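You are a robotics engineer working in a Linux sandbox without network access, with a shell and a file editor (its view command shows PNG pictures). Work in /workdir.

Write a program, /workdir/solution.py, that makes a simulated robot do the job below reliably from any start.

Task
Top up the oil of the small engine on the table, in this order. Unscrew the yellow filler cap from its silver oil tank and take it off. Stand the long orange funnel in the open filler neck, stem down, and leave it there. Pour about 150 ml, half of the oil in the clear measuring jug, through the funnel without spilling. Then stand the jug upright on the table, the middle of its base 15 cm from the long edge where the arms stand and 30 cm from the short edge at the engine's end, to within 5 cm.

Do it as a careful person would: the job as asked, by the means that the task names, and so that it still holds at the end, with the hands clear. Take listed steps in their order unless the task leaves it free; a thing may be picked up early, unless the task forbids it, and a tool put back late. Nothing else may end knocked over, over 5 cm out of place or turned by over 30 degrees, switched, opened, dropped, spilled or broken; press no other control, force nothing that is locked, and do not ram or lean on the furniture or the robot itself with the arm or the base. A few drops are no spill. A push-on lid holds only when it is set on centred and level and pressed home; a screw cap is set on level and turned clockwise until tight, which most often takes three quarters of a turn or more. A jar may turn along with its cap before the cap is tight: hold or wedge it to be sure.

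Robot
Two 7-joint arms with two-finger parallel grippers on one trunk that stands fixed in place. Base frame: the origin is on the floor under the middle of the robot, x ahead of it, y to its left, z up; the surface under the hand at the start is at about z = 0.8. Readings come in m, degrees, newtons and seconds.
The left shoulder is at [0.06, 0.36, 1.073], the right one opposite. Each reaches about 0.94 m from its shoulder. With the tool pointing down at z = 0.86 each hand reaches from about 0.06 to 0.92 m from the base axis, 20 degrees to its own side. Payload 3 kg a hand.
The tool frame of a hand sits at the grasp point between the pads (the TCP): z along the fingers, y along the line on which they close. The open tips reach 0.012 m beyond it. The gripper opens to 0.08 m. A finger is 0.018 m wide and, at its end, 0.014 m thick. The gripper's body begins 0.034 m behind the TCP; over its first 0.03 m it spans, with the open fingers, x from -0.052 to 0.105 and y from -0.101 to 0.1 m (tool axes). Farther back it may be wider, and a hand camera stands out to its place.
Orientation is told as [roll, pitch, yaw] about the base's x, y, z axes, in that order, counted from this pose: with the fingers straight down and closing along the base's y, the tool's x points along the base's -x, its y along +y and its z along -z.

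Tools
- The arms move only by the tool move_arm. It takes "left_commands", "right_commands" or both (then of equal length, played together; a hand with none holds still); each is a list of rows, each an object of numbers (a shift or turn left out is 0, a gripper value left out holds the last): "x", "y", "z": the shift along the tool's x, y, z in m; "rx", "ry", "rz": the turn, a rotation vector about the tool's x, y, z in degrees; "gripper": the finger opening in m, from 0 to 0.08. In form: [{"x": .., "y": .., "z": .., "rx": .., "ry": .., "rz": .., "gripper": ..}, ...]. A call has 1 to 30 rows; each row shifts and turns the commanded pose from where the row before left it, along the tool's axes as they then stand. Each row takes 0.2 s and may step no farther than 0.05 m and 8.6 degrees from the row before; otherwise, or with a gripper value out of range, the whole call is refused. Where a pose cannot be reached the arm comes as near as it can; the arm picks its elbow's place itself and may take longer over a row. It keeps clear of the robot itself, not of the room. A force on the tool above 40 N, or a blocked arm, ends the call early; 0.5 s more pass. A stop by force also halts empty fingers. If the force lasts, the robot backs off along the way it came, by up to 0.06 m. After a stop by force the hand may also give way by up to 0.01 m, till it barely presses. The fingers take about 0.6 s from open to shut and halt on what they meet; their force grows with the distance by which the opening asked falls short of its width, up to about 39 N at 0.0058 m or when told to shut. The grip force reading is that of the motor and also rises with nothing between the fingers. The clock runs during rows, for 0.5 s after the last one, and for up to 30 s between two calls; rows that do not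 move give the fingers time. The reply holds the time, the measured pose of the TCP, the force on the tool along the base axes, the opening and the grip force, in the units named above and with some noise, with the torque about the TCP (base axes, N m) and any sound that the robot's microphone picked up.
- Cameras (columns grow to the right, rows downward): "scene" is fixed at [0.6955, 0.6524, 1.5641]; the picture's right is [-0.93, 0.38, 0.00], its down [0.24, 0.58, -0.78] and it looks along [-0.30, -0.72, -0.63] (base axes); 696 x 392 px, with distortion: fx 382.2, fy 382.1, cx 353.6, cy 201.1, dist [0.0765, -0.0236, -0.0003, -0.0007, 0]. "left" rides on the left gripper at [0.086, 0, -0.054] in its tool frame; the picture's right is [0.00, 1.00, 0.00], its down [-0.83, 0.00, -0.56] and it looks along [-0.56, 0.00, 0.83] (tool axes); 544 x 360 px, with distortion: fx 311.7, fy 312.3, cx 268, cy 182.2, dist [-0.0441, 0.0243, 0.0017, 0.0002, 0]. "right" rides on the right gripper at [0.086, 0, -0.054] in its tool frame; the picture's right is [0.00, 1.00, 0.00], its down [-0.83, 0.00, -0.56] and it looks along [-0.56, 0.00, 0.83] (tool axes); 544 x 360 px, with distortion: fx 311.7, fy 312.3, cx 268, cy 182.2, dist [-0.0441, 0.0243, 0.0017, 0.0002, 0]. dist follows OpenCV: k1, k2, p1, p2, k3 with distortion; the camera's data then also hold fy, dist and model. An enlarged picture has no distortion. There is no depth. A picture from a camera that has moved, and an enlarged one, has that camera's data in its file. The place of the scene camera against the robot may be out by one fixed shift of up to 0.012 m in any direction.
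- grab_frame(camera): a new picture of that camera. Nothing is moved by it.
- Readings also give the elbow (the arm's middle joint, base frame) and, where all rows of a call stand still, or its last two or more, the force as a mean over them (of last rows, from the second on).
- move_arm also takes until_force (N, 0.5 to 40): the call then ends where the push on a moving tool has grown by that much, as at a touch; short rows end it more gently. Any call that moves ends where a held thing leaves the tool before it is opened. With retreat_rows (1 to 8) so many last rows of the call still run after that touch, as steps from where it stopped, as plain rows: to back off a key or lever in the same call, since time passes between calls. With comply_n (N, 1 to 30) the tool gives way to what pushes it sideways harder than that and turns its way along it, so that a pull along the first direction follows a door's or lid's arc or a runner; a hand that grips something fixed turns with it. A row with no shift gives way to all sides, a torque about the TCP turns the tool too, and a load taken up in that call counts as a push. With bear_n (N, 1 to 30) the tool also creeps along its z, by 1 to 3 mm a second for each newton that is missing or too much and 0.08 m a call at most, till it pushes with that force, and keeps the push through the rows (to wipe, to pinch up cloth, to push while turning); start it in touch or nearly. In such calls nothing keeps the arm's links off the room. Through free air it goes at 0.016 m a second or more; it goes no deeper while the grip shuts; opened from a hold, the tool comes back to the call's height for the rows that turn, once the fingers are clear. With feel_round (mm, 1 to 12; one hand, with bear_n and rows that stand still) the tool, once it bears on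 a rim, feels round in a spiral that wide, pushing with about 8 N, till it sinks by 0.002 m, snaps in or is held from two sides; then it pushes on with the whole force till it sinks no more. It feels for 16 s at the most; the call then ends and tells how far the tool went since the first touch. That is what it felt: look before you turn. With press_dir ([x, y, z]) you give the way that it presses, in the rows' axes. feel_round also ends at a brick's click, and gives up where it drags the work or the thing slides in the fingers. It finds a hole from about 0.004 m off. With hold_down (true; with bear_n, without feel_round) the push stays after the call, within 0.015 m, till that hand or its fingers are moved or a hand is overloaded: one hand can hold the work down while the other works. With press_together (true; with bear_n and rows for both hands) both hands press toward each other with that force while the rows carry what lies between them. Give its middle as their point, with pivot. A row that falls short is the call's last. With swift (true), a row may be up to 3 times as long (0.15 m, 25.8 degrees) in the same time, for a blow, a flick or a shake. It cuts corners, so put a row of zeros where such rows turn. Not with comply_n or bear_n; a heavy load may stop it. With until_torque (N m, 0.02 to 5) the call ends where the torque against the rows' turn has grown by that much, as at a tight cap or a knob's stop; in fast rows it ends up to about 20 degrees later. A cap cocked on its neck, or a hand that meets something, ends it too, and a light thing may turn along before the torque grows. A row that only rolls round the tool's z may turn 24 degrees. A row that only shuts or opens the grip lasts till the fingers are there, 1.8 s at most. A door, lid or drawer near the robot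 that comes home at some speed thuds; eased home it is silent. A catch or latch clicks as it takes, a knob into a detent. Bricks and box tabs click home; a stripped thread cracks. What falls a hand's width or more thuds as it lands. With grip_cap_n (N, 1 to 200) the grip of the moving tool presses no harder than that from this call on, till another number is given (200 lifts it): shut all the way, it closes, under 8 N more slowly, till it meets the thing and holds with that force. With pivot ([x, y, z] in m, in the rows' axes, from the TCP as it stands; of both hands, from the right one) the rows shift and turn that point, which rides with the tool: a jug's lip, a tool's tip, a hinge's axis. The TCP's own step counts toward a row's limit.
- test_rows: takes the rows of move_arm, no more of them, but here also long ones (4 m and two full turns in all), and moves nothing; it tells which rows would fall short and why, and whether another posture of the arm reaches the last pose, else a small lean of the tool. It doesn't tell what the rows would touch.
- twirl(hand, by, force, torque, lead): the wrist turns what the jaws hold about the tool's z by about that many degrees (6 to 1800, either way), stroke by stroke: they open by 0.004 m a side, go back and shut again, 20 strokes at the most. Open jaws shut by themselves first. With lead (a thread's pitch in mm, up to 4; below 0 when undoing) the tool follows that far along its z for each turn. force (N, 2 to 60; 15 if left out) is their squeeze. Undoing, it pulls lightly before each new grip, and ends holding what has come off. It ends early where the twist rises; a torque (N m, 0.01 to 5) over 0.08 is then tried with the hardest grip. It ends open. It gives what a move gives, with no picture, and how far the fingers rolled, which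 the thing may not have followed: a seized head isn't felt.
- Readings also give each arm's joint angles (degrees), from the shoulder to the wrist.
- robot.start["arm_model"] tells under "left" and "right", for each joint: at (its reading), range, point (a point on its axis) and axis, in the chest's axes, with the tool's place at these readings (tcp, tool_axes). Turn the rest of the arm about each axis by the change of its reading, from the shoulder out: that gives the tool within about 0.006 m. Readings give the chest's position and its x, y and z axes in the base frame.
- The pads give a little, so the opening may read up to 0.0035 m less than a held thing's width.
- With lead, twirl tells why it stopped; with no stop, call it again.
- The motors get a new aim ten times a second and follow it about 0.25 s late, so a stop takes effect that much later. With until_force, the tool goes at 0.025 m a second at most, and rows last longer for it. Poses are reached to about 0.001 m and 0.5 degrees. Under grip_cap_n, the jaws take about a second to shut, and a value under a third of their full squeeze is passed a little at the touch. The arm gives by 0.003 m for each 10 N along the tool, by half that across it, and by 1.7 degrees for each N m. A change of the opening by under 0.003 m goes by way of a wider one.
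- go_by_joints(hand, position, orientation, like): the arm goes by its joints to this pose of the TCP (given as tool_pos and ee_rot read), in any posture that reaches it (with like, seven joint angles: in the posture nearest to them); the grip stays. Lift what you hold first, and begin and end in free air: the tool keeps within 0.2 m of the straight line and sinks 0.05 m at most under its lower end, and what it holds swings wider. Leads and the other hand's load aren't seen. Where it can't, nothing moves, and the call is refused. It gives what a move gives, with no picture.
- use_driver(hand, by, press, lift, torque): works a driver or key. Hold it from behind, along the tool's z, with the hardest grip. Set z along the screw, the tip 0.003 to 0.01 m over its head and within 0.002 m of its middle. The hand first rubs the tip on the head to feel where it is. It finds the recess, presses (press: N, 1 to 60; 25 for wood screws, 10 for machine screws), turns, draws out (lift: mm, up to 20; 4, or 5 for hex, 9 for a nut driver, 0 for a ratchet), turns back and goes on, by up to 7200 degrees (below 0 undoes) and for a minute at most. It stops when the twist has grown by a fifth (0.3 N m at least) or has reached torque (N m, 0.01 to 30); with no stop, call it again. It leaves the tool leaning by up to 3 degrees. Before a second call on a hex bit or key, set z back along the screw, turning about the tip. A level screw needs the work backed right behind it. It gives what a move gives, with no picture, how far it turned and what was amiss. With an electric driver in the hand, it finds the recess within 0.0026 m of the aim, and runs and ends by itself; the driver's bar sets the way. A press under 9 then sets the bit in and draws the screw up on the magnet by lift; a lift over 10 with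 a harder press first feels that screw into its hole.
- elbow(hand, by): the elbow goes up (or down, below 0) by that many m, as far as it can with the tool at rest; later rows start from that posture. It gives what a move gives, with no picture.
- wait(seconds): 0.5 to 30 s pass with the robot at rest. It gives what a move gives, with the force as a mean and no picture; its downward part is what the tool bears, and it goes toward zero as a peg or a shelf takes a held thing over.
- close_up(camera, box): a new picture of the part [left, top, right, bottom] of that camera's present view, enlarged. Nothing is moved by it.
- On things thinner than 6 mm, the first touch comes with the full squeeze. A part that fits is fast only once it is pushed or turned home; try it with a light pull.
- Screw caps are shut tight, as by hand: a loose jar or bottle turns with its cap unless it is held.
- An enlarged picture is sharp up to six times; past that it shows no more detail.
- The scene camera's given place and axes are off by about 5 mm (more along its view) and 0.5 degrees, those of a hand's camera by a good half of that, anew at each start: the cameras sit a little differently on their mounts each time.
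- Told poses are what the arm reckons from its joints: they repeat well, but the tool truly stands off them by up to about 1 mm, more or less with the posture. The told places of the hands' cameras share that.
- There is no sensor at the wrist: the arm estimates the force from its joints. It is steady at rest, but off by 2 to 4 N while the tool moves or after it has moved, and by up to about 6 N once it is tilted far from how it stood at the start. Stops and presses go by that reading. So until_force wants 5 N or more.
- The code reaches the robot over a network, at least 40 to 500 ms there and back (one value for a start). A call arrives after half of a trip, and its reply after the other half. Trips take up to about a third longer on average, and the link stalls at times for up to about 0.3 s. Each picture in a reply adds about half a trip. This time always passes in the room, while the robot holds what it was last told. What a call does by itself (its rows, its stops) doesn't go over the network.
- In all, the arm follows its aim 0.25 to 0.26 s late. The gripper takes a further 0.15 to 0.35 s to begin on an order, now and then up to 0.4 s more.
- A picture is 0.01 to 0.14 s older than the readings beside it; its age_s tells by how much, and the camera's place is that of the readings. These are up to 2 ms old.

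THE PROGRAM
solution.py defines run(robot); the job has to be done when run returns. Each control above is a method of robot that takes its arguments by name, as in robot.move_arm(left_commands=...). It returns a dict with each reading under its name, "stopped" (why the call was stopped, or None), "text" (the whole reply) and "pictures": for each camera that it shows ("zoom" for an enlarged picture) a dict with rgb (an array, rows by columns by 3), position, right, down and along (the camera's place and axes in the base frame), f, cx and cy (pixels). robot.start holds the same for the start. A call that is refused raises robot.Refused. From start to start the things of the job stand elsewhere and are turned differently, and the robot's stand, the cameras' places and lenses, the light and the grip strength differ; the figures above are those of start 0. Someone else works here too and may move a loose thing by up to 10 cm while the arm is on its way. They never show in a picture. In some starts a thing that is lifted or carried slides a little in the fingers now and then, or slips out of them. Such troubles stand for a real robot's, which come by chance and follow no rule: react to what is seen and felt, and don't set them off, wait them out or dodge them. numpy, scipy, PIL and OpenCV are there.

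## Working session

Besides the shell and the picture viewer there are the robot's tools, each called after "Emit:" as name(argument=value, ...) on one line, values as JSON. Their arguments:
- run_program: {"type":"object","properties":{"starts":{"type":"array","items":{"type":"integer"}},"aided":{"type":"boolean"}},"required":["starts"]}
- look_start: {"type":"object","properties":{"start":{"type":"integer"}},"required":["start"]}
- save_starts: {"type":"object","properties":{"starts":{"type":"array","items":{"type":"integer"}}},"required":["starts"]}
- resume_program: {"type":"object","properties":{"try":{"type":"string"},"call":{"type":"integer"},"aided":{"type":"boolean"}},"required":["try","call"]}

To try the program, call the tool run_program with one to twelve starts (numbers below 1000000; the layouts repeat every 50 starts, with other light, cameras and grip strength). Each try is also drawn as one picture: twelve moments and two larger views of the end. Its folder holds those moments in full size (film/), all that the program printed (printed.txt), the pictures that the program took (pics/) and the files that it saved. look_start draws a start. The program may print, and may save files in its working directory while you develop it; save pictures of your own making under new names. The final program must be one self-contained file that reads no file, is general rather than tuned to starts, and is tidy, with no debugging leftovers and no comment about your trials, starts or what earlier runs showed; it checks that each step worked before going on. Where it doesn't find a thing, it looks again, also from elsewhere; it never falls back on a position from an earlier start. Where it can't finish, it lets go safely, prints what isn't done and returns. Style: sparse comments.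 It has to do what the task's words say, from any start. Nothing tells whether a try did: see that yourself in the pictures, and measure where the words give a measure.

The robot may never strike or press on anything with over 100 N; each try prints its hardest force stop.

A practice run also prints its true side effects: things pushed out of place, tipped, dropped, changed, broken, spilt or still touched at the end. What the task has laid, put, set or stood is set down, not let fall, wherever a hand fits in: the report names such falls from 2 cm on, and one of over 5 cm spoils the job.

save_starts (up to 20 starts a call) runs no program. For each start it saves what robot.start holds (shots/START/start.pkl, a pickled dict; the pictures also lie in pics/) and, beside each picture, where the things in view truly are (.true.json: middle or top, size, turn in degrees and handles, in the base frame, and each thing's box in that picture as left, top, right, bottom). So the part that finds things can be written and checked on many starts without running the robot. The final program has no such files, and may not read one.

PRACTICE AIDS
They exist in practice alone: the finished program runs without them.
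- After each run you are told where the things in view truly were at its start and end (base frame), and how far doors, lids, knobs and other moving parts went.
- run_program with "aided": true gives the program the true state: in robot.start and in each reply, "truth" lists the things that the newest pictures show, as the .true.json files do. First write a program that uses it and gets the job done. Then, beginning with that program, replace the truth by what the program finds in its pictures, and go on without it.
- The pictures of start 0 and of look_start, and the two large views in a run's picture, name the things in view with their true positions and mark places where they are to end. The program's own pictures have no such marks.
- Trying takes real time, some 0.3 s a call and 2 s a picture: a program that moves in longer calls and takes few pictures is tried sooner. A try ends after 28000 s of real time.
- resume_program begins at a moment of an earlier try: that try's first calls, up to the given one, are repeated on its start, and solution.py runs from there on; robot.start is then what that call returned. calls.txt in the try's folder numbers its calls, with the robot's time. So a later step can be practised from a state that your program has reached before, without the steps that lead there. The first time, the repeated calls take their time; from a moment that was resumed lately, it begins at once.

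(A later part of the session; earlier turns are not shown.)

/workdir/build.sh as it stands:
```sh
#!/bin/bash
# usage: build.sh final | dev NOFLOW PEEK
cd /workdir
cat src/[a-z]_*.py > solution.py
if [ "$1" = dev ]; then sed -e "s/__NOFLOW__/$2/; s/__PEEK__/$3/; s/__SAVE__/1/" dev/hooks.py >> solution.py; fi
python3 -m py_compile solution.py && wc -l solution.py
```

```bash
cd /workdir; sed -n 330,601p src/e_job.py; cat dev/hooks.py
```

```text
        heading, near = azimuth(self.cap.pose[:3, 2]), (*ON_TABLE, 'cap')
        self.left.park()
        self.right.park()
        ways = [[pose(middle + along * az(heading + back) + up * UP, turn(UP, heading + yaw) @ TOOL_DOWN)
                 for along, up in ((-0.036, 0.15), (-0.036, 0.042), (0.008, 0.042), (0, 0.15))]
                for back in (0, 180) for yaw in (0, 180)]
        effort, arm, way = min(((arm.effort(way, near) + 50 * self.cap.floor.crowding(way[1]), arm, way)
                                for arm in (self.right, self.left) for way in ways), key=lambda plan: plan[0])
        if effort == math.inf or not arm.go(way, near):
            return False
        arm.open(0.0)
        arm.line(*way[1:3], until_force=8)
        arm.line(way[3])
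        arm.open(0.08)
        return True

    def move_cap(self):
        """Stands the flat cap on a free place, turned over if it is upside down; tells whether it tried."""
        cap = self.cap
        places, floor = self.cap_places()
        self.left.park()
        self.right.park()
        effort, grasp, way, arm = min(((*self.plan(arm, cap, cap.pose, [[]]), arm) for arm in (self.right, self.left)),
                                      key=lambda plan: plan[0])
        try:
            if effort < math.inf and self.take(arm, cap, grasp, way):
                arm = self.hand_over(arm) if cap.inverted else arm
                any(self.swing_over(arm, T) for T in places[:15])
                self.set_down(arm, places, floor)
        except Dropped:
            self.recover()
        return effort < math.inf

    def hand_over(self, giver):
        """Turns the cap over: the other hand takes it from its far side. Gives the arm that then holds it."""
        taker = giver.other
        meetings = [pose([0.45, 0, TABLE + 0.36], axes(-giver.side * Y, turn(Y, roll) @ UP)) for roll in range(0, 360, 45)]
        if giver.go([min(meetings, key=lambda T: giver.effort([T]))]):
            taker.open(Cap.opening)
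            holds = [giver.aim @ pose([0, 0, 0.014], turn(UP, roll) @ turn(X, 180)) for roll in (90, -90)]
            way = min(([backed(T, 0.2), backed(T, 0.12)] for T in holds), key=taker.effort)
            if taker.go(way):
                if (taker.line(backed(way[1], -0.08), step=0.02) and taker.line(backed(way[1], -0.12), until_force=8)
                        and taker.shut_on(self.cap, inv(Cap.grasps[0]))):
                    giver, taker = taker, giver
                taker.open(Cap.opening)
                taker.line(backed(taker.aim, 0.15), step=0.02)
                taker.park()
        return giver

    def unscrew(self):
        """Tells whether the hand has lifted the cap off."""
        arm, risen = self.right, 0.0

        def hold(yaw, rise=0.0):
            return pose(self.neck + (0.0155 + risen + rise) * UP, turn(UP, yaw) @ turn(Y, -15) @ TOOL_DOWN)

        arm.open(Cap.opening)
        if not arm.go([backed(hold(0), Cap.stand_off), hold(-30), hold(30)], AT_ENGINE):
            return False
        T, share = CAP.fit([arm.view()], pose(self.neck), (0.01, 0.01, 1e-4), (0.05, 0.05))
        if share > 0.7:
            self.neck = at_height(T[:3, 3], CAP_SEAT)
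        if arm.line(backed(hold(-30), 0.04), step=0.02) and arm.line(hold(-30), until_force=8):
            for _ in range(16):
                if not arm.shut_on(self.cap, inv(hold(0)) @ pose(self.neck + risen * UP)):
                    break
                across = arm.aim[:3, 1]
                self.neck = self.neck + across * (across @ (arm.pose() - arm.aim)[:3, 3])
                arm.line(hold(30))
                level = arm.pose()[2, 3]
                arm.line(hold(30, 0.004))
                if arm.pose()[2, 3] > level + 0.002 and arm.line(hold(30, 0.04), step=0.01, until_force=12):
                    return True
                arm.line(hold(30))
                arm.open(Cap.opening)
                risen = min(0.004, risen + 0.0007)
                arm.line(hold(-30))
        arm.open(Cap.opening)
        arm.line(backed(arm.aim, Cap.stand_off))
        return False

    # The funnel.

    def stand_funnel(self):
        for _ in range(7):
            if self.funnel.pose is None and self.funnel_stands():
                self.left.park()
                return
            try:
                self.fetch(self.funnel, [[]])
                self.right.shift(0.1 * UP)
                if not self.insert():
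                    self.put_back(self.right)
            except Dropped:
                self.recover()
        raise Failed('the funnel does not stand in the neck')

    def see_funnel(self, T, posts, slack, lean, anchor):
        """Its pose near T as the left camera sees it from the posts, or None."""
        posts = sorted(posts, key=lambda post: gap(self.left.aim, post[0])[0])
        views = [self.watch(post, apply(T, [0, 0, 0.115]), 0.3) for post in posts]
        if not all(views):
            return None
        T, share = FUNNEL.fit(views, T, (slack, slack, 0.02), (lean, lean), anchor, NECK_TOP + 0.005)
        return T if share > 0.55 else None

    def seated_funnel(self, known=None):
        """Its pose if it stands in the neck, or None. Where its lean is known, one view will do."""
        depth = NECK_TOP - FUNNEL_SEAT
        if known is None:
            T = self.see_funnel(pose(at_height(self.neck, FUNNEL_SEAT)), self.posts, 0.002, 8, depth)
        else:
            T = self.see_funnel(known, self.posts[:1], 0.002, 1.5, depth)
        seated = T is not None and apart(apply(T, [0, 0, depth]), self.neck) < 0.008 and T[2, 3] < FUNNEL_SEAT + 0.012
        return T if seated else None

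    def funnel_stands(self):
        self.funnel.is_at(self.seated_funnel(self.funnel.pose))
        return self.funnel.pose is not None

    def insert(self):
        """Tells whether it has let go of the funnel in the neck."""
        arm = self.right

        def upright(heading, z, aside=(0, 0, 0)):
            R = axes(az(heading), -UP)
            R = turn_onto(R @ arm.held[:3, 2], UP) @ R
            return pose(at_height(self.neck + aside, z) - R @ arm.held[:3, 3], R)

        def way(heading):
            return [upright(heading, NECK_TOP + 0.08, -0.1 * X), upright(heading, NECK_TOP + 0.04),
                    upright(heading, FUNNEL_SEAT)]

        heading = min((55, 45, 65, 35), key=lambda h: arm.effort(way(h), AT_ENGINE) + abs(h - 55) / 20)
        if not arm.go(way(heading), AT_ENGINE):
            return False
        for _ in range(4):
            arm.line(upright(heading, NECK_TOP + 0.04), step=0.02)
            seen = self.see_funnel(arm.pose() @ arm.held, self.posts, 0.01, 8, 0.13)
            if seen is None:
                break
            arm.held = inv(arm.aim) @ seen
            arm.line(upright(heading, NECK_TOP + 0.015), step=0.015)
            if arm.line(upright(heading, FUNNEL_SEAT + 0.015), step=0.005, until_force=8):
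                arm.line(upright(heading, FUNNEL_SEAT - 0.025), step=0.002, until_force=7)
            if self.seated_funnel() is not None:
                arm.open(0.07)
                self.funnel.is_at(None)
                clear = backed(arm.aim, 0.09)
                arm.line(clear, step=0.015)
                arm.line(moved(clear, [-0.08, 0, 0.13]))
                return True
        arm.line(*way(heading)[1::-1], step=0.02)
        return False

    # The jug.

    def pouring(self, heading, tilt, aside=(0, 0, 0)):
        """The jug's pose with its lip over the funnel; the less it tilts, the higher it has to be."""
        z = FUNNEL_SEAT + FUNNEL.length + 0.034 + 0.0022 * max(0, 60 - tilt)
        return tilted_jug(at_height(self.neck, z) + 0.01 * az(heading) + aside, heading, tilt)

    def pouring_way(self, heading, rest):
        """From upright beside the engine to its rest over the funnel, and on to the steepest tilt."""
        return [tilted_jug(self.neck + [-0.33, 0.1, 0.14], heading, 0), self.pouring(heading, rest - 6, 0.15 * az(135)),
                self.pouring(heading, rest), self.pouring(heading, 76)]

    def pour_oil(self):
        arm, near = self.right, (*ON_TABLE, 'jug')
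        styles = [(heading, rest) for rest in (48, 54) for heading in (45, 55, 35)]
        styles = [style for style in styles
                  if arm.effort([T @ Jug.grasps[0] for T in self.pouring_way(*style)], near) < HARD][:3]
        if not styles:
            raise Failed('the jug cannot be brought over the funnel')
        for _ in range(4):
            if self.funnel.pose is None:
                self.stand_funnel()
            self.goal_floor = Floor(self.look_down(self.goal).view(), self.jug)
            try:
                self.fetch(self.jug, [self.pouring_way(*style) for style in styles])
                self.pour(*min(styles, key=lambda style: arm.strain_on(map(arm.carrying, self.pouring_way(*style)), near)))
                if self.poured > WANTED - 15:
                    return
                self.put_back(arm)
            except Dropped:
                self.recover()
        raise Failed(f'only {self.poured:.0f} ml have been poured')

    def pour(self, heading, rest):
        """Takes the jug over the funnel, pours if all is well there, and brings it back upright."""
        arm, reached = self.right, []
        for T, step, angle in zip(self.pouring_way(heading, rest), (0.025, 0.015, 0.015), (5, 2.5, 2.5)):
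            if not arm.line(arm.carrying(T), step=step, angle=angle):
                break
            reached.append(T)
            if not self.jug.follow():
                break
        else:
            self.dose(heading, rest)
        self.left.park()
        for T in reached[1::-1]:
            self.jug.follow()
            arm.line(arm.carrying(T), step=0.02, angle=4)

    def gauge(self):
        tube = self.neck + SIGHT_GLASS
        view = self.watch(self.posts[0], tube, 0.1)
        return view and read_gauge(view, tube)

    def dose(self, heading, rest):
        """Pours in portions; the sight glass tells what each one gave."""
        arm, onset = self.right, ONSET

        def pulse(tilt):
            ramp = np.linspace(rest, tilt, 8)
            return np.r_[ramp[1:], np.full(14, tilt), ramp[-2::-1]]

        if not self.poured:
            self.level_before = self.gauge()
        for share in (0.65, 1, 1, 1):
            held = arm.held
            if self.poured > WANTED - 8 or not (self.funnel_stands() and self.jug.follow()):
                return
            onset = onset if arm.held is held else ONSET
            target = self.poured + share * (WANTED - self.poured)
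            tilts = pulse(min(np.arange(55, 76, 0.1), key=lambda t: abs(outflow(pulse(t), onset, self.poured) - target)))
            lean = at_height(apply(self.funnel.pose, [0, 0, FUNNEL.length]) - self.neck, 0)
            arm.line(*(arm.carrying(self.pouring(heading, t, lean * min(1, (t - rest) / (60 - rest)))) for t in tilts))
            arm.call('wait', seconds=1.5)
            level = self.gauge()
            if level and self.level_before:
                gained = (level - self.level_before) * ML_PER_M
                onset = min(onset + np.arange(-6, 6, 0.1), key=lambda o: abs(outflow(tilts, o, self.poured) - gained))
            self.poured = outflow(tilts, onset, self.poured)

    def stand_jug(self):
        places = self.places(self.jug, self.goal_floor, self.goal, 0.016, (45, 25, 65, 0, 90, -25, 115, -50))[:48]
        for _ in range(4):
            try:
                if not self.right.thing:
                    self.fetch(self.jug, [[moved(T, 0.1 * UP), T] for T in places[:8]])
                self.set_down(self.right, places, self.goal_floor)
            except Dropped:
                self.recover()
            self.look_at(self.jug)
            if apart(self.jug.pose[:3, 3], self.goal) < 0.034:
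                return
        raise Failed('the jug does not stand on its place')

    def withdraw(self):
        for arm in (self.left, self.right):
            try:
                if arm.thing:
                    self.put_back(arm)
            except Dropped:
                self.recover()
            arm.park()


def run(robot):
    job = Job(robot)
    steps = [('finding the engine', job.survey), ('taking the cap off', job.take_cap_off),
             ('standing the funnel in the neck', job.stand_funnel), ('pouring the oil', job.pour_oil),
             ('standing the jug on its place', job.stand_jug), ('leaving the cap upright on the table', job.mind_cap)]
    for i, (_, step) in enumerate(steps):
        try:
            step()
        except (Failed, robot.Refused) as why:
            print(f"Not done ({why}): {', '.join(name for name, _ in steps[i:])}.")
            break
    job.withdraw()


# ---- dev hooks
import pickle
np.set_printoptions(precision=4,suppress=True,linewidth=200)
NOFLOW=__NOFLOW__
TR={}; LOG=[]; GA=[]
def _truth(o):
    t=o.get('truth')
    if t is None: return {}
    return {x['name']:x for x in (t['things'] if isinstance(t,dict) else t)}
class Spy:
    def __init__(s,r): s._r=r; s.start=r.start; s.Refused=r.Refused; s.t=0; s.n=0; s.st=dict(r.start); s.tag=''; s.job=None
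    def __getattr__(s,name):
        f=getattr(s._r,name)
        def g(**k):
            s.n+=1
            try: o=f(**k)
            except s._r.Refused as e:
                print('  REFUSED',s.n,name,str(e)[:150]); raise
            s.t=o.get('time',s.t); s.st.update(o); tr=_truth(o); TR.update(tr)
            if o.get('stopped') and not ('until_force' in k and 'force on the tool chan' in o['stopped']): print('  stop',s.n,round(s.t,1),s.tag,name,o['stopped'][:160])
            if 'sound' in o.get('text','').lower() or 'heard' in o.get('text','').lower(): print('  snd',s.n,[l for l in o['text'].split('\n') if 'sound' in l.lower() or 'heard' in l.lower()])
            e=dict(n=s.n,name=name,tag=s.tag,args=k,truth=tr,st={a:b for a,b in s.st.items() if a not in('pictures','arm_model','truth','text')},text=o.get('text'))
            if name in('grab_frame','close_up'): e['pic']=list(o['pictures'].values())[0]
            if s.job: e['held']=s.job.right.held; e['neck']=s.job.neck; e['aim']=s.job.right.aim
            LOG.append(e)
            return o
        return g
SPY=None
def _wrap(cls,name,show=None):
    f=getattr(cls,name)
    def g(self,*a,**k):
        old=SPY.tag; SPY.tag=name; n0=SPY.n
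        if isinstance(self,Job): SPY.job=self
        try: r=f(self,*a,**k)
        finally: SPY.tag=old
        if show: print(f'{n0}-{SPY.n} t={SPY.t:.0f} {name}',show(self,r,*a))
        return r
    setattr(cls,name,g)
def _p(T): return None if T is None else (T[:3,3].round(4),round(azimuth(T[:3,0] if T[2,2]>0.9 else T[:3,2])))
_wrap(Job,'survey')
_wrap(Job,'unscrew',lambda j,r:r)
_wrap(Job,'take',lambda j,r,arm,th,*a:(r,arm.name,th.name,arm.width,th.name=='jug' and round(azimuth(a[0][:3,3])),th.name=='jug' and round(math.degrees(math.acos(min(1,(a[1][3]@inv(a[0]))[2,2]))))))
_wrap(Job,'set_down')
_wrap(Job,'move_aside')
_sf=Job.see_funnel
def _s(self,T,*a):
    old=SPY.tag; SPY.tag='see_funnel'; r=_sf(self,T,*a); SPY.tag=old
    if r is None or gap(r,T)[0]>0.008 or gap(r,T)[1]>3: print('  see_funnel',SPY.n,old,r is not None and (((r[:3,3]-T[:3,3])*1000).round().tolist(),round(math.degrees(math.acos(min(1,r[2,2]))),1)))
    return r
Job.see_funnel=_s
_wrap(Job,'insert',lambda j,r:r)
for _n in('gauge','look_at','seated_cap','take_post','dose','stand_jug','pour_oil','take_cap_off','stand_funnel'): _wrap(Job,_n)
_fo=Scale.follow
def _f(self):
    s0=self.slide; r=_fo(self)
    if not r or self.slide is not s0: print('  slide',SPY.n,SPY.tag,r,self.slide)
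    return r
Scale.follow=_f
_gr=Jug.gripped
def _g(self,arm):
    r=_gr(self,arm); r or print('  scale',round(self.scale.middle,1)); return r
Jug.gripped=_g
_ga=Job.gauge
def _gg(self):
    r=_ga(self)
    if not NOFLOW: GA.append(r and round(r,4))
    return r
Job.gauge=_gg
if NOFLOW:
    def _dose(self,heading,rest):
        print('gauge',heading,rest,self.gauge(),self.funnel_stands(),self.jug.follow()); self.right.call('wait',seconds=5); self.right.view(); self.poured=150
    Job.dose=_dose
_line=Arm.line
def _l(self,*way,**k):
    r=_line(self,*way,**k)
    if not r and 'until_force' not in k: print('  short',SPY.n,SPY.tag,self.name,np.round(gap(self.pose(),way[-1]),3),self.read('joint angles'))
    if self.thing and PEEK and 'until_force' not in k and SPY.tag!='unscrew': self.view()
    return r
Arm.line=_l
PEEK=__PEEK__
_run=run
def run(robot):
    global SPY
    SPY=Spy(robot)
    try: _run(SPY)
    finally:
        print('end',SPY.n,SPY.t,'poured',round(SPY.job.poured),GA)
        if __SAVE__: pickle.dump(LOG,open('log.pkl','wb'))
```

```bash
cd /workdir; ./build.sh dev 0 0
```

```text
1614 solution.py
```

Emit:
run_program(starts=[223,203,207,116,212,201,227,213,224,218], aided=true)

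```text
start 223: the program ran to its end; ended at 306 s after 161 calls; force stops 0; side effects: none; picture: runs/040_start223/film.png
truly, at the start (base frame, m): engine oil sump middle [0.71, -0.27, 0.94], turned -90.0 degrees; long funnel middle [0.634, 0.142, 0.824], turned 118.0 degrees; oil filler neck top [0.75, -0.27, 0.947], turned -90.0 degrees; measuring jug middle [0.462, -0.227, 0.872], turned -73.0 degrees; table front strip top [0.355, 0.25, 0.8], turned -90.0 degrees; air filter latch middle [0.837, -0.478, 1.131], turned to 0.0 degrees (shut 0.0, open 90.0)
truly, at the end (base frame, m): engine oil sump middle [0.71, -0.27, 0.94], turned -90.0 degrees; long funnel middle [0.746, -0.265, 1.075], turned 125.0 degrees; oil filler neck top [0.75, -0.27, 0.947], turned -90.0 degrees; measuring jug middle [0.398, -0.24, 0.872], turned 1.0 degrees; table front strip top [0.355, 0.25, 0.8], turned -90.0 degrees
truly, parts that move: air filter latch turns from 0 (shut) to 90 (open) degrees: 0 at the start, 0 to 0 on the way, 0 at the end; throttle lever turns from 0 (shut) to 40 (open) degrees: -0 at the start, -0 to -0 on the way, -0 at the end; air filter lid turns from 0 (shut) to 105 (open) degrees: -0 at the start, -0 to -0 on the way, -0 at the end; choke lever turns from 0 (shut) to 40 (open) degrees: -0 at the start, -0 to -0 on the way, -0 at the end; oil drain valve turns from 0 (shut) to 90 (open) degrees: 0 at the start, 0 to 0 on the way, 0 at the end; flywheel turns from 0 (shut) to 360 (open) degrees: 0 at the start, 0 to 0 on the way, 0 at the end; battery master switch turns from 0 (shut) to 90 (open) degrees: 0 at the start, 0 to 0 on the way, 0 at the end; release button slides from 0 (shut) to 4 (open) mm: -0 at the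 start, -0 to -0 on the way, -0 at the end
20-59 t=91 unscrew True
70-77 t=125 take (True, 'right', 'funnel', 0.0289, False, False)
78-93 t=154 insert True
103-110 t=203 take (True, 'right', 'jug', 0.0037, 120, 22)
117-126 t=231 take (True, 'right', 'jug', 0.0027, 34, 22)
end 161 306.1 poured 154 [np.float64(0.891), np.float64(0.8991), np.float64(0.9058)]

start 203: the program ran to its end; ended at 342 s after 192 calls; force stops 0; side effects: sump/cap tipped; picture: runs/040_start203/film.png
truly, at the start (base frame, m): engine oil sump middle [0.76, -0.17, 0.94], turned -90.0 degrees; long funnel middle [0.684, 0.243, 0.824], turned 118.0 degrees; oil filler neck top [0.8, -0.17, 0.947], turned -90.0 degrees; measuring jug middle [0.485, -0.012, 0.872], turned 145.0 degrees; table front strip top [0.405, 0.35, 0.8], turned -90.0 degrees
truly, at the end (base frame, m): engine oil sump middle [0.76, -0.17, 0.94], turned -90.0 degrees; long funnel middle [0.797, -0.165, 1.074], turned 115.0 degrees; oil filler neck top [0.8, -0.17, 0.947], turned -90.0 degrees; measuring jug middle [0.445, -0.13, 0.872], turned 45.0 degrees; table front strip top [0.405, 0.35, 0.8], turned -90.0 degrees
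truly, parts that move: throttle lever turns from 0 (shut) to 40 (open) degrees: -0 at the start, -0 to -0 on the way, -0 at the end; air filter latch turns from 0 (shut) to 90 (open) degrees: 0 at the start, 0 to 0 on the way, 0 at the end; air filter lid turns from 0 (shut) to 105 (open) degrees: -0 at the start, -0 to -0 on the way, -0 at the end; choke lever turns from 0 (shut) to 40 (open) degrees: -0 at the start, -0 to -0 on the way, -0 at the end; oil drain valve turns from 0 (shut) to 90 (open) degrees: 0 at the start, 0 to 0 on the way, 0 at the end; release button slides from 0 (shut) to 4 (open) mm: -0 at the start, -0 to -0 on the way, -0 at the end; flywheel turns from 0 (shut) to 360 (open) degrees: 0 at the start, 0 to 0 on the way, 0 at the end; battery master switch turns from 0 (shut) to 90 (open) degrees: 0 at the start, 0 to 0 on the way, 0 at the end
19-58 t=94 unscrew True
  stop 60 102.9 set_down move_arm stopped in row 22 (right hand): the held thing left the tool; the commanded pose is now the measured one
  snd 60 ['heard: thud']
The cap slipped out of the hand.
75-83 t=143 take (True, 'left', 'funnel', 0.0289, False, False)
91-98 t=173 take (True, 'right', 'funnel', 0.0295, False, False)
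99-114 t=202 insert True
  slide 132 take False [ 0.8 24.   0. ]
  slide 133 set_down False [ 0.8 24.   0. ]
  slide 135 set_down False [ 0.8 24.   0. ]
123-139 t=244 take (False, 'right', 'jug', 0.0029, 34, 22)
141-150 t=260 take (True, 'right', 'jug', 0.0029, 34, 22)
Not done (the fallen cap cannot be seen or reached): leaving the cap upright on the table.
end 192 342.1 poured 152 [np.float64(0.8944), np.float64(0.9031), np.float64(0.909)]

start 207: the program ran to its end; ended at 350 s after 172 calls; force stops 0; side effects: none; picture: runs/040_start207/film.png
truly, at the start (base frame, m): engine oil sump middle [0.66, -0.27, 0.94], turned -90.0 degrees; long funnel middle [0.584, 0.143, 0.824], turned 118.0 degrees; oil filler neck top [0.7, -0.27, 0.947], turned -90.0 degrees; measuring jug middle [0.302, -0.074, 0.872], turned -93.0 degrees; table front strip top [0.305, 0.25, 0.8], turned -90.0 degrees; air filter latch middle [0.787, -0.478, 1.131], turned to 0.0 degrees (shut 0.0, open 90.0); throttle lever middle [0.798, -0.347, 1.127], turned to -0.0 degrees (shut 0.0, open 40.0); air filter lid middle [0.831, -0.438, 1.118], turned to -0.0 degrees (shut 0.0, open 105.0); sooty spark plug middle [0.799, -0.27, 1.15], turned -90.0 degrees; oil filler cap middle [0.7, -0.27, 1.021], turned -90.0 degrees; choke lever middle [0.798, -0.366, 1.047], turned to -0.0 degrees (shut 0.0, open 40.0); release button middle [0.652, -0.505, 0.928], slid to -0.0 (shut 0.0, open 0.004); oil drain valve middle [0.608, -0.316, 0.894], turned to 0.0 degrees (shut 0.0, open 90.0)
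truly, at the end (base frame, m): engine oil sump middle [0.66, -0.27, 0.94], turned -90.0 degrees; long funnel middle [0.696, -0.266, 1.075], turned 134.0 degrees; oil filler neck top [0.7, -0.27, 0.947], turned -90.0 degrees; measuring jug middle [0.348, -0.237, 0.872], turned 2.0 degrees; table front strip top [0.305, 0.25, 0.8], turned -90.0 degrees
truly, parts that move: air filter latch turns from 0 (shut) to 90 (open) degrees: 0 at the start, 0 to 0 on the way, 0 at the end; throttle lever turns from 0 (shut) to 40 (open) degrees: -0 at the start, -0 to -0 on the way, -0 at the end; air filter lid turns from 0 (shut) to 105 (open) degrees: -0 at the start, -0 to -0 on the way, -0 at the end; choke lever turns from 0 (shut) to 40 (open) degrees: -0 at the start, -0 to -0 on the way, -0 at the end; release button slides from 0 (shut) to 4 (open) mm: -0 at the start, -0 to -0 on the way, -0 at the end; oil drain valve turns from 0 (shut) to 90 (open) degrees: 0 at the start, 0 to 0 on the way, 0 at the end; flywheel turns from 0 (shut) to 360 (open) degrees: 0 at the start, 0 to 0 on the way, 0 at the end; battery master switch turns from 0 (shut) to 90 (open) degrees: 0 at the start, 0 to 0 on the way, 0 at the end
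20-65 t=112 unscrew True
76-83 t=151 take (True, 'right', 'funnel', 0.0293, False, False)
  see_funnel 90 insert ([-3.0, -5.0, 7.0], 2.6)
84-99 t=181 insert True
  slide 119 take True [ 0.8  2.6 -0.8]
109-119 t=230 take (True, 'left', 'jug', 0.0038, 34, 22)
  slide 122 set_down True [-2.2  2.6 -0.4]
129-138 t=271 take (True, 'right', 'jug', 0.0032, 34, 22)
  slide 144 pour_oil True [ 1.6 -0.6 -0.2]
end 172 349.9 poured 153 [np.float64(0.8918), np.float64(0.9003), np.float64(0.9065)]

start 116: the program ran to its end; ended at 369 s after 170 calls; force stops 0; side effects: none; picture: runs/040_start116/film.png
truly, at the start (base frame, m): engine oil sump middle [0.66, -0.27, 0.94], turned -90.0 degrees; long funnel middle [0.584, 0.143, 0.824], turned 118.0 degrees; oil filler neck top [0.7, -0.27, 0.947], turned -90.0 degrees; measuring jug middle [0.297, -0.105, 0.872], turned 144.0 degrees; table front strip top [0.305, 0.25, 0.8], turned -90.0 degrees; air filter latch middle [0.787, -0.478, 1.131], turned to 0.0 degrees (shut 0.0, open 90.0); throttle lever middle [0.798, -0.347, 1.127], turned to -0.0 degrees (shut 0.0, open 40.0); oil filler cap middle [0.7, -0.27, 1.021], turned -90.0 degrees; sooty spark plug middle [0.799, -0.27, 1.15], turned -90.0 degrees; air filter lid middle [0.831, -0.438, 1.118], turned to -0.0 degrees (shut 0.0, open 105.0); choke lever middle [0.798, -0.366, 1.047], turned to -0.0 degrees (shut 0.0, open 40.0); release button middle [0.652, -0.505, 0.928], slid to -0.0 (shut 0.0, open 0.004); oil drain valve middle [0.608, -0.316, 0.894], turned to 0.0 degrees (shut 0.0, open 90.0)
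truly, at the end (base frame, m): engine oil sump middle [0.66, -0.27, 0.94], turned -90.0 degrees; long funnel middle [0.696, -0.266, 1.075], turned 131.0 degrees; oil filler neck top [0.7, -0.27, 0.947], turned -90.0 degrees; measuring jug middle [0.345, -0.23, 0.872], turned 25.0 degrees; table front strip top [0.305, 0.25, 0.8], turned -90.0 degrees
truly, parts that move: air filter latch turns from 0 (shut) to 90 (open) degrees: 0 at the start, 0 to 0 on the way, 0 at the end; throttle lever turns from 0 (shut) to 40 (open) degrees: -0 at the start, -0 to -0 on the way, -0 at the end; air filter lid turns from 0 (shut) to 105 (open) degrees: -0 at the start, -0 to -0 on the way, -0 at the end; choke lever turns from 0 (shut) to 40 (open) degrees: -0 at the start, -0 to -0 on the way, -0 at the end; release button slides from 0 (shut) to 4 (open) mm: -0 at the start, -0 to -0 on the way, -0 at the end; oil drain valve turns from 0 (shut) to 90 (open) degrees: 0 at the start, 0 to 0 on the way, 0 at the end; flywheel turns from 0 (shut) to 360 (open) degrees: 0 at the start, 0 to 0 on the way, 0 at the end; battery master switch turns from 0 (shut) to 90 (open) degrees: 0 at the start, 0 to 0 on the way, 0 at the end
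20-65 t=120 unscrew True
76-83 t=159 take (True, 'right', 'funnel', 0.0288, False, False)
84-99 t=190 insert True
109-117 t=244 take (True, 'left', 'jug', 0.0027, -120, 22)
126-136 t=284 take (True, 'right', 'jug', 0.0027, 34, 22)
end 170 368.6 poured 149 [np.float64(0.8949), np.float64(0.9036), np.float64(0.9092)]

start 212: the program ran to its end; ended at 352 s after 178 calls; force stops 0; side effects: none; picture: runs/040_start212/film.png
truly, at the start (base frame, m): engine oil sump middle [0.66, -0.07, 0.94], turned -90.0 degrees; long funnel middle [0.584, 0.343, 0.824], turned 118.0 degrees; oil filler neck top [0.7, -0.07, 0.947], turned -90.0 degrees; measuring jug middle [0.333, 0.055, 0.872], turned -15.0 degrees; table front strip top [0.305, 0.45, 0.8], turned -90.0 degrees; air filter latch middle [0.787, -0.278, 1.131], turned to 0.0 degrees (shut 0.0, open 90.0); throttle lever middle [0.798, -0.147, 1.127], turned to -0.0 degrees (shut 0.0, open 40.0); sooty spark plug middle [0.799, -0.07, 1.15], turned -90.0 degrees; air filter lid middle [0.831, -0.238, 1.118], turned to -0.0 degrees (shut 0.0, open 105.0); oil filler cap middle [0.7, -0.07, 1.021], turned -90.0 degrees; choke lever middle [0.798, -0.166, 1.047], turned to -0.0 degrees (shut 0.0, open 40.0); release button middle [0.653, -0.305, 0.928], slid to -0.0 (shut 0.0, open 0.004)
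truly, at the end (base frame, m): engine oil sump middle [0.66, -0.07, 0.94], turned -90.0 degrees; long funnel middle [0.699, -0.066, 1.075], turned 111.0 degrees; oil filler neck top [0.7, -0.07, 0.947], turned -90.0 degrees; measuring jug middle [0.346, -0.031, 0.872], turned 51.0 degrees; table front strip top [0.305, 0.45, 0.8], turned -90.0 degrees
truly, parts that move: air filter latch turns from 0 (shut) to 90 (open) degrees: 0 at the start, 0 to 0 on the way, 0 at the end; throttle lever turns from 0 (shut) to 40 (open) degrees: -0 at the start, -0 to -0 on the way, -0 at the end; air filter lid turns from 0 (shut) to 105 (open) degrees: -0 at the start, -0 to -0 on the way, -0 at the end; choke lever turns from 0 (shut) to 40 (open) degrees: -0 at the start, -0 to -0 on the way, -0 at the end; release button slides from 0 (shut) to 4 (open) mm: -0 at the start, -0 to -0 on the way, -0 at the end; oil drain valve turns from 0 (shut) to 90 (open) degrees: 0 at the start, 0 to 0 on the way, 0 at the end; flywheel turns from 0 (shut) to 360 (open) degrees: 0 at the start, 0 to 0 on the way, 0 at the end; battery master switch turns from 0 (shut) to 90 (open) degrees: 0 at the start, 0 to 0 on the way, 0 at the end
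19-58 t=94 unscrew True
70-77 t=136 take (True, 'left', 'funnel', 0.0294, False, False)
85-92 t=166 take (True, 'right', 'funnel', 0.029, False, False)
93-108 t=198 insert True
117-126 t=242 take (True, 'left', 'jug', 0.0027, 34, 22)
136-145 t=279 take (True, 'right', 'jug', 0.0044, 34, 22)
  slide 147 pour_oil True [2.6 2.6 0.4]
  slide 167 pour_oil True [5.6 4.6 1. ]
end 178 351.8 poured 149 [np.float64(0.8921), np.float64(0.9009), np.float64(0.9064)]

start 201: the program ran to its end; ended at 326 s after 166 calls; force stops 0; side effects: none; picture: runs/040_start201/film.png
truly, at the start (base frame, m): engine oil sump middle [0.66, -0.32, 0.94], turned -90.0 degrees; long funnel middle [0.584, 0.093, 0.824], turned 118.0 degrees; oil filler neck top [0.7, -0.32, 0.947], turned -90.0 degrees; measuring jug middle [0.382, -0.237, 0.872], turned -100.0 degrees; table front strip top [0.305, 0.2, 0.8], turned -90.0 degrees; release button middle [0.652, -0.555, 0.928], slid to -0.0 (shut 0.0, open 0.004); oil filler cap middle [0.7, -0.32, 1.021], turned -90.0 degrees; throttle lever middle [0.798, -0.397, 1.127], turned to -0.0 degrees (shut 0.0, open 40.0); air filter lid middle [0.831, -0.488, 1.118], turned to -0.0 degrees (shut 0.0, open 105.0); sooty spark plug middle [0.799, -0.32, 1.15], turned -90.0 degrees; oil drain valve middle [0.608, -0.366, 0.894], turned to 0.0 degrees (shut 0.0, open 90.0)
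truly, at the end (base frame, m): engine oil sump middle [0.66, -0.32, 0.94], turned -90.0 degrees; long funnel middle [0.697, -0.316, 1.075], turned 125.0 degrees; oil filler neck top [0.7, -0.32, 0.947], turned -90.0 degrees; measuring jug middle [0.345, -0.293, 0.872], turned -25.0 degrees; table front strip top [0.305, 0.2, 0.8], turned -90.0 degrees
truly, parts that move: release button slides from 0 (shut) to 4 (open) mm: -0 at the start, -0 to -0 on the way, -0 at the end; throttle lever turns from 0 (shut) to 40 (open) degrees: -0 at the start, -0 to -0 on the way, -0 at the end; air filter lid turns from 0 (shut) to 105 (open) degrees: -0 at the start, -0 to -0 on the way, -0 at the end; oil drain valve turns from 0 (shut) to 90 (open) degrees: 0 at the start, 0 to 0 on the way, 0 at the end; choke lever turns from 0 (shut) to 40 (open) degrees: -0 at the start, -0 to -0 on the way, -0 at the end; air filter latch turns from 0 (shut) to 90 (open) degrees: 0 at the start, 0 to 0 on the way, 0 at the end; flywheel turns from 0 (shut) to 360 (open) degrees: 0 at the start, 0 to 0 on the way, 0 at the end; battery master switch turns from 0 (shut) to 90 (open) degrees: 0 at the start, 0 to 0 on the way, 0 at the end
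22-61 t=95 unscrew True
72-79 t=132 take (True, 'right', 'funnel', 0.0288, False, False)
  see_funnel 86 insert ([-4.0, 6.0, 8.0], 0.8)
80-95 t=161 insert True
106-114 t=219 take (True, 'left', 'jug', 0.0029, 120, 22)
123-132 t=252 take (True, 'right', 'jug', 0.0027, 34, 22)
end 166 325.9 poured 153 [np.float64(0.891), np.float64(0.8998), np.float64(0.9057)]

start 227: the program ran to its end; ended at 328 s after 172 calls; force stops 0; side effects: none; picture: runs/040_start227/film.png
truly, at the start (base frame, m): engine oil sump middle [0.66, -0.32, 0.94], turned -90.0 degrees; long funnel middle [0.584, 0.093, 0.824], turned 118.0 degrees; oil filler neck top [0.7, -0.32, 0.947], turned -90.0 degrees; measuring jug middle [0.252, 0.033, 0.872], turned -17.0 degrees; table front strip top [0.305, 0.2, 0.8], turned -90.0 degrees; oil filler cap middle [0.7, -0.32, 1.021], turned -90.0 degrees; throttle lever middle [0.798, -0.397, 1.127], turned to -0.0 degrees (shut 0.0, open 40.0); air filter latch middle [0.787, -0.528, 1.131], turned to 0.0 degrees (shut 0.0, open 90.0); sooty spark plug middle [0.799, -0.32, 1.15], turned -90.0 degrees; choke lever middle [0.798, -0.416, 1.047], turned to -0.0 degrees (shut 0.0, open 40.0); oil drain valve middle [0.608, -0.366, 0.894], turned to 0.0 degrees (shut 0.0, open 90.0); air filter lid middle [0.831, -0.488, 1.118], turned to -0.0 degrees (shut 0.0, open 105.0); release button middle [0.652, -0.555, 0.928], slid to -0.0 (shut 0.0, open 0.004); used oil filter middle [0.705, -0.425, 0.896], turned -90.0 degrees; battery master switch middle [0.649, -0.501, 0.865], turned to 0.0 degrees (shut 0.0, open 90.0)
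truly, at the end (base frame, m): engine oil sump middle [0.66, -0.32, 0.94], turned -90.0 degrees; long funnel middle [0.696, -0.315, 1.074], turned 118.0 degrees; oil filler neck top [0.7, -0.32, 0.947], turned -90.0 degrees; measuring jug middle [0.347, -0.299, 0.872], turned -24.0 degrees; table front strip top [0.305, 0.2, 0.8], turned -90.0 degrees
truly, parts that move: throttle lever turns from 0 (shut) to 40 (open) degrees: -0 at the start, -0 to -0 on the way, -0 at the end; air filter latch turns from 0 (shut) to 90 (open) degrees: 0 at the start, 0 to 0 on the way, 0 at the end; choke lever turns from 0 (shut) to 40 (open) degrees: -0 at the start, -0 to -0 on the way, -0 at the end; oil drain valve turns from 0 (shut) to 90 (open) degrees: 0 at the start, 0 to 0 on the way, 0 at the end; air filter lid turns from 0 (shut) to 105 (open) degrees: -0 at the start, -0 to -0 on the way, -0 at the end; release button slides from 0 (shut) to 4 (open) mm: -0 at the start, -0 to -0 on the way, -0 at the end; battery master switch turns from 0 (shut) to 90 (open) degrees: 0 at the start, 0 to 0 on the way, 0 at the end; flywheel turns from 0 (shut) to 360 (open) degrees: 0 at the start, 0 to 0 on the way, 0 at the end
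20-65 t=100 unscrew True
76-83 t=134 take (True, 'right', 'funnel', 0.0294, False, False)
84-99 t=164 insert True
109-118 t=219 take (True, 'left', 'jug', 0.0027, 34, 22)
128-137 t=255 take (True, 'right', 'jug', 0.003, 34, 22)
end 172 328.3 poured 150 [np.float64(0.8908), np.float64(0.9003), np.float64(0.9053)]

start 213: the program ran to its end; ended at 266 s after 142 calls; force stops 0; side effects: none; picture: runs/040_start213/film.png
truly, at the start (base frame, m): engine oil sump middle [0.66, -0.17, 0.94], turned -90.0 degrees; long funnel middle [0.584, 0.243, 0.824], turned 118.0 degrees; oil filler neck top [0.7, -0.17, 0.947], turned -90.0 degrees; measuring jug middle [0.319, 0.226, 0.872], turned 26.0 degrees; table front strip top [0.305, 0.35, 0.8], turned -90.0 degrees; air filter latch middle [0.787, -0.378, 1.131], turned to 0.0 degrees (shut 0.0, open 90.0); throttle lever middle [0.798, -0.247, 1.127], turned to -0.0 degrees (shut 0.0, open 40.0); sooty spark plug middle [0.799, -0.17, 1.15], turned -90.0 degrees; air filter lid middle [0.831, -0.338, 1.118], turned to -0.0 degrees (shut 0.0, open 105.0); oil filler cap middle [0.7, -0.17, 1.021], turned -90.0 degrees; choke lever middle [0.798, -0.266, 1.047], turned to -0.0 degrees (shut 0.0, open 40.0); release button middle [0.652, -0.405, 0.928], slid to -0.0 (shut 0.0, open 0.004); oil drain valve middle [0.608, -0.216, 0.894], turned to 0.0 degrees (shut 0.0, open 90.0); used oil filter middle [0.705, -0.275, 0.896], turned -90.0 degrees; battery master switch middle [0.649, -0.351, 0.865], turned to 0.0 degrees (shut 0.0, open 90.0)
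truly, at the end (base frame, m): engine oil sump middle [0.66, -0.17, 0.94], turned -90.0 degrees; long funnel middle [0.697, -0.165, 1.075], turned 117.0 degrees; oil filler neck top [0.7, -0.17, 0.947], turned -90.0 degrees; measuring jug middle [0.345, -0.154, 0.872], turned 0.0 degrees; table front strip top [0.305, 0.35, 0.8], turned -90.0 degrees
truly, parts that move: air filter latch turns from 0 (shut) to 90 (open) degrees: 0 at the start, 0 to 0 on the way, 0 at the end; throttle lever turns from 0 (shut) to 40 (open) degrees: -0 at the start, -0 to -0 on the way, -0 at the end; air filter lid turns from 0 (shut) to 105 (open) degrees: -0 at the start, -0 to -0 on the way, -0 at the end; choke lever turns from 0 (shut) to 40 (open) degrees: -0 at the start, -0 to -0 on the way, -0 at the end; release button slides from 0 (shut) to 4 (open) mm: -0 at the start, -0 to -0 on the way, -0 at the end; oil drain valve turns from 0 (shut) to 90 (open) degrees: 0 at the start, 0 to 0 on the way, 0 at the end; battery master switch turns from 0 (shut) to 90 (open) degrees: 0 at the start, 0 to 0 on the way, 0 at the end; flywheel turns from 0 (shut) to 360 (open) degrees: 0 at the start, 0 to 0 on the way, 0 at the end
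19-58 t=96 unscrew True
68-75 t=130 take (True, 'right', 'funnel', 0.0288, False, False)
  see_funnel 82 insert ([5.0, -3.0, 7.0], 1.1)
76-91 t=158 insert True
99-108 t=186 take (True, 'right', 'jug', 0.0029, 34, 12)
end 142 266.3 poured 152 [np.float64(0.8901), np.float64(0.8987), np.float64(0.9047)]

start 224: the program ran to its end; ended at 317 s after 166 calls; force stops 0; side effects: none; picture: runs/040_start224/film.png
truly, at the start (base frame, m): engine oil sump middle [0.66, -0.32, 0.94], turned -90.0 degrees; long funnel middle [0.584, 0.093, 0.824], turned 118.0 degrees; oil filler neck top [0.7, -0.32, 0.947], turned -90.0 degrees; measuring jug middle [0.378, -0.156, 0.872], turned -142.0 degrees; table front strip top [0.305, 0.2, 0.8], turned -90.0 degrees; throttle lever middle [0.798, -0.397, 1.127], turned to -0.0 degrees (shut 0.0, open 40.0); sooty spark plug middle [0.799, -0.32, 1.15], turned -90.0 degrees; oil filler cap middle [0.7, -0.32, 1.021], turned -90.0 degrees; air filter latch middle [0.788, -0.528, 1.131], turned to 0.0 degrees (shut 0.0, open 90.0)
truly, at the end (base frame, m): engine oil sump middle [0.66, -0.32, 0.94], turned -90.0 degrees; long funnel middle [0.696, -0.315, 1.074], turned 127.0 degrees; oil filler neck top [0.7, -0.32, 0.947], turned -90.0 degrees; measuring jug middle [0.343, -0.302, 0.872], turned -25.0 degrees; table front strip top [0.305, 0.2, 0.8], turned -90.0 degrees
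truly, parts that move: throttle lever turns from 0 (shut) to 40 (open) degrees: -0 at the start, -0 to -0 on the way, -0 at the end; air filter latch turns from 0 (shut) to 90 (open) degrees: 0 at the start, 0 to 0 on the way, 0 at the end; air filter lid turns from 0 (shut) to 105 (open) degrees: -0 at the start, -0 to -0 on the way, -0 at the end; choke lever turns from 0 (shut) to 40 (open) degrees: -0 at the start, -0 to -0 on the way, -0 at the end; oil drain valve turns from 0 (shut) to 90 (open) degrees: 0 at the start, 0 to 0 on the way, 0 at the end; flywheel turns from 0 (shut) to 360 (open) degrees: 0 at the start, 0 to 0 on the way, 0 at the end; release button slides from 0 (shut) to 4 (open) mm: -0 at the start, -0 to -0 on the way, -0 at the end; battery master switch turns from 0 (shut) to 90 (open) degrees: 0 at the start, 0 to 0 on the way, 0 at the end
20-59 t=94 unscrew True
70-77 t=128 take (True, 'right', 'funnel', 0.029, False, False)
78-93 t=157 insert True
103-113 t=203 take (True, 'left', 'jug', 0.0029, 34, 22)
123-132 t=241 take (True, 'right', 'jug', 0.0029, 34, 22)
  slide 134 pour_oil True [-0.4  0.  -1.2]
end 166 317.0 poured 151 [np.float64(0.8929), np.float64(0.9018), np.float64(0.9074)]

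start 218: the program ran to its end; ended at 279 s after 151 calls; force stops 0; side effects: none; picture: runs/040_start218/film.png
truly, at the start (base frame, m): engine oil sump middle [0.71, -0.32, 0.94], turned -90.0 degrees; long funnel middle [0.634, 0.092, 0.824], turned 118.0 degrees; oil filler neck top [0.75, -0.32, 0.947], turned -90.0 degrees; measuring jug middle [0.399, 0.102, 0.872], turned 72.0 degrees; table front strip top [0.355, 0.2, 0.8], turned -90.0 degrees; air filter latch middle [0.837, -0.528, 1.131], turned to 0.0 degrees (shut 0.0, open 90.0); oil filler cap middle [0.75, -0.32, 1.021], turned -90.0 degrees; throttle lever middle [0.848, -0.397, 1.127], turned to -0.0 degrees (shut 0.0, open 40.0); sooty spark plug middle [0.849, -0.32, 1.15], turned -90.0 degrees; short tape strip middle [0.587, 0.19, 0.868], turned -93.0 degrees; release button middle [0.702, -0.555, 0.928], slid to -0.0 (shut 0.0, open 0.004); air filter lid middle [0.881, -0.488, 1.118], turned to -0.0 degrees (shut 0.0, open 105.0); choke lever middle [0.848, -0.416, 1.047], turned to -0.0 degrees (shut 0.0, open 40.0); oil drain valve middle [0.658, -0.366, 0.894], turned to 0.0 degrees (shut 0.0, open 90.0); long tape strip middle [0.638, 0.198, 0.868], turned -93.0 degrees; kinked tape strip middle [0.662, 0.188, 0.867], turned -93.0 degrees
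truly, at the end (base frame, m): engine oil sump middle [0.71, -0.32, 0.94], turned -90.0 degrees; long funnel middle [0.747, -0.314, 1.075], turned 124.0 degrees; oil filler neck top [0.75, -0.32, 0.947], turned -90.0 degrees; measuring jug middle [0.389, -0.3, 0.872], turned -29.0 degrees; table front strip top [0.355, 0.2, 0.8], turned -90.0 degrees
truly, parts that move: air filter latch turns from 0 (shut) to 90 (open) degrees: 0 at the start, 0 to 0 on the way, 0 at the end; throttle lever turns from 0 (shut) to 40 (open) degrees: -0 at the start, -0 to -0 on the way, -0 at the end; release button slides from 0 (shut) to 4 (open) mm: -0 at the start, -0 to -0 on the way, -0 at the end; air filter lid turns from 0 (shut) to 105 (open) degrees: -0 at the start, -0 to -0 on the way, -0 at the end; choke lever turns from 0 (shut) to 40 (open) degrees: -0 at the start, -0 to -0 on the way, -0 at the end; oil drain valve turns from 0 (shut) to 90 (open) degrees: 0 at the start, 0 to 0 on the way, 0 at the end; flywheel turns from 0 (shut) to 360 (open) degrees: 0 at the start, 0 to 0 on the way, 0 at the end; battery master switch turns from 0 (shut) to 90 (open) degrees: 0 at the start, 0 to 0 on the way, 0 at the end
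20-65 t=104 unscrew True
75-82 t=139 take (True, 'right', 'funnel', 0.0288, False, False)
  see_funnel 89 insert ([-7.0, 5.0, 6.0], 1.6)
83-98 t=170 insert True
107-116 t=199 take (True, 'right', 'jug', 0.004, 34, 22)
end 151 278.7 poured 153 [np.float64(0.8933), np.float64(0.9017), np.float64(0.908)]
```

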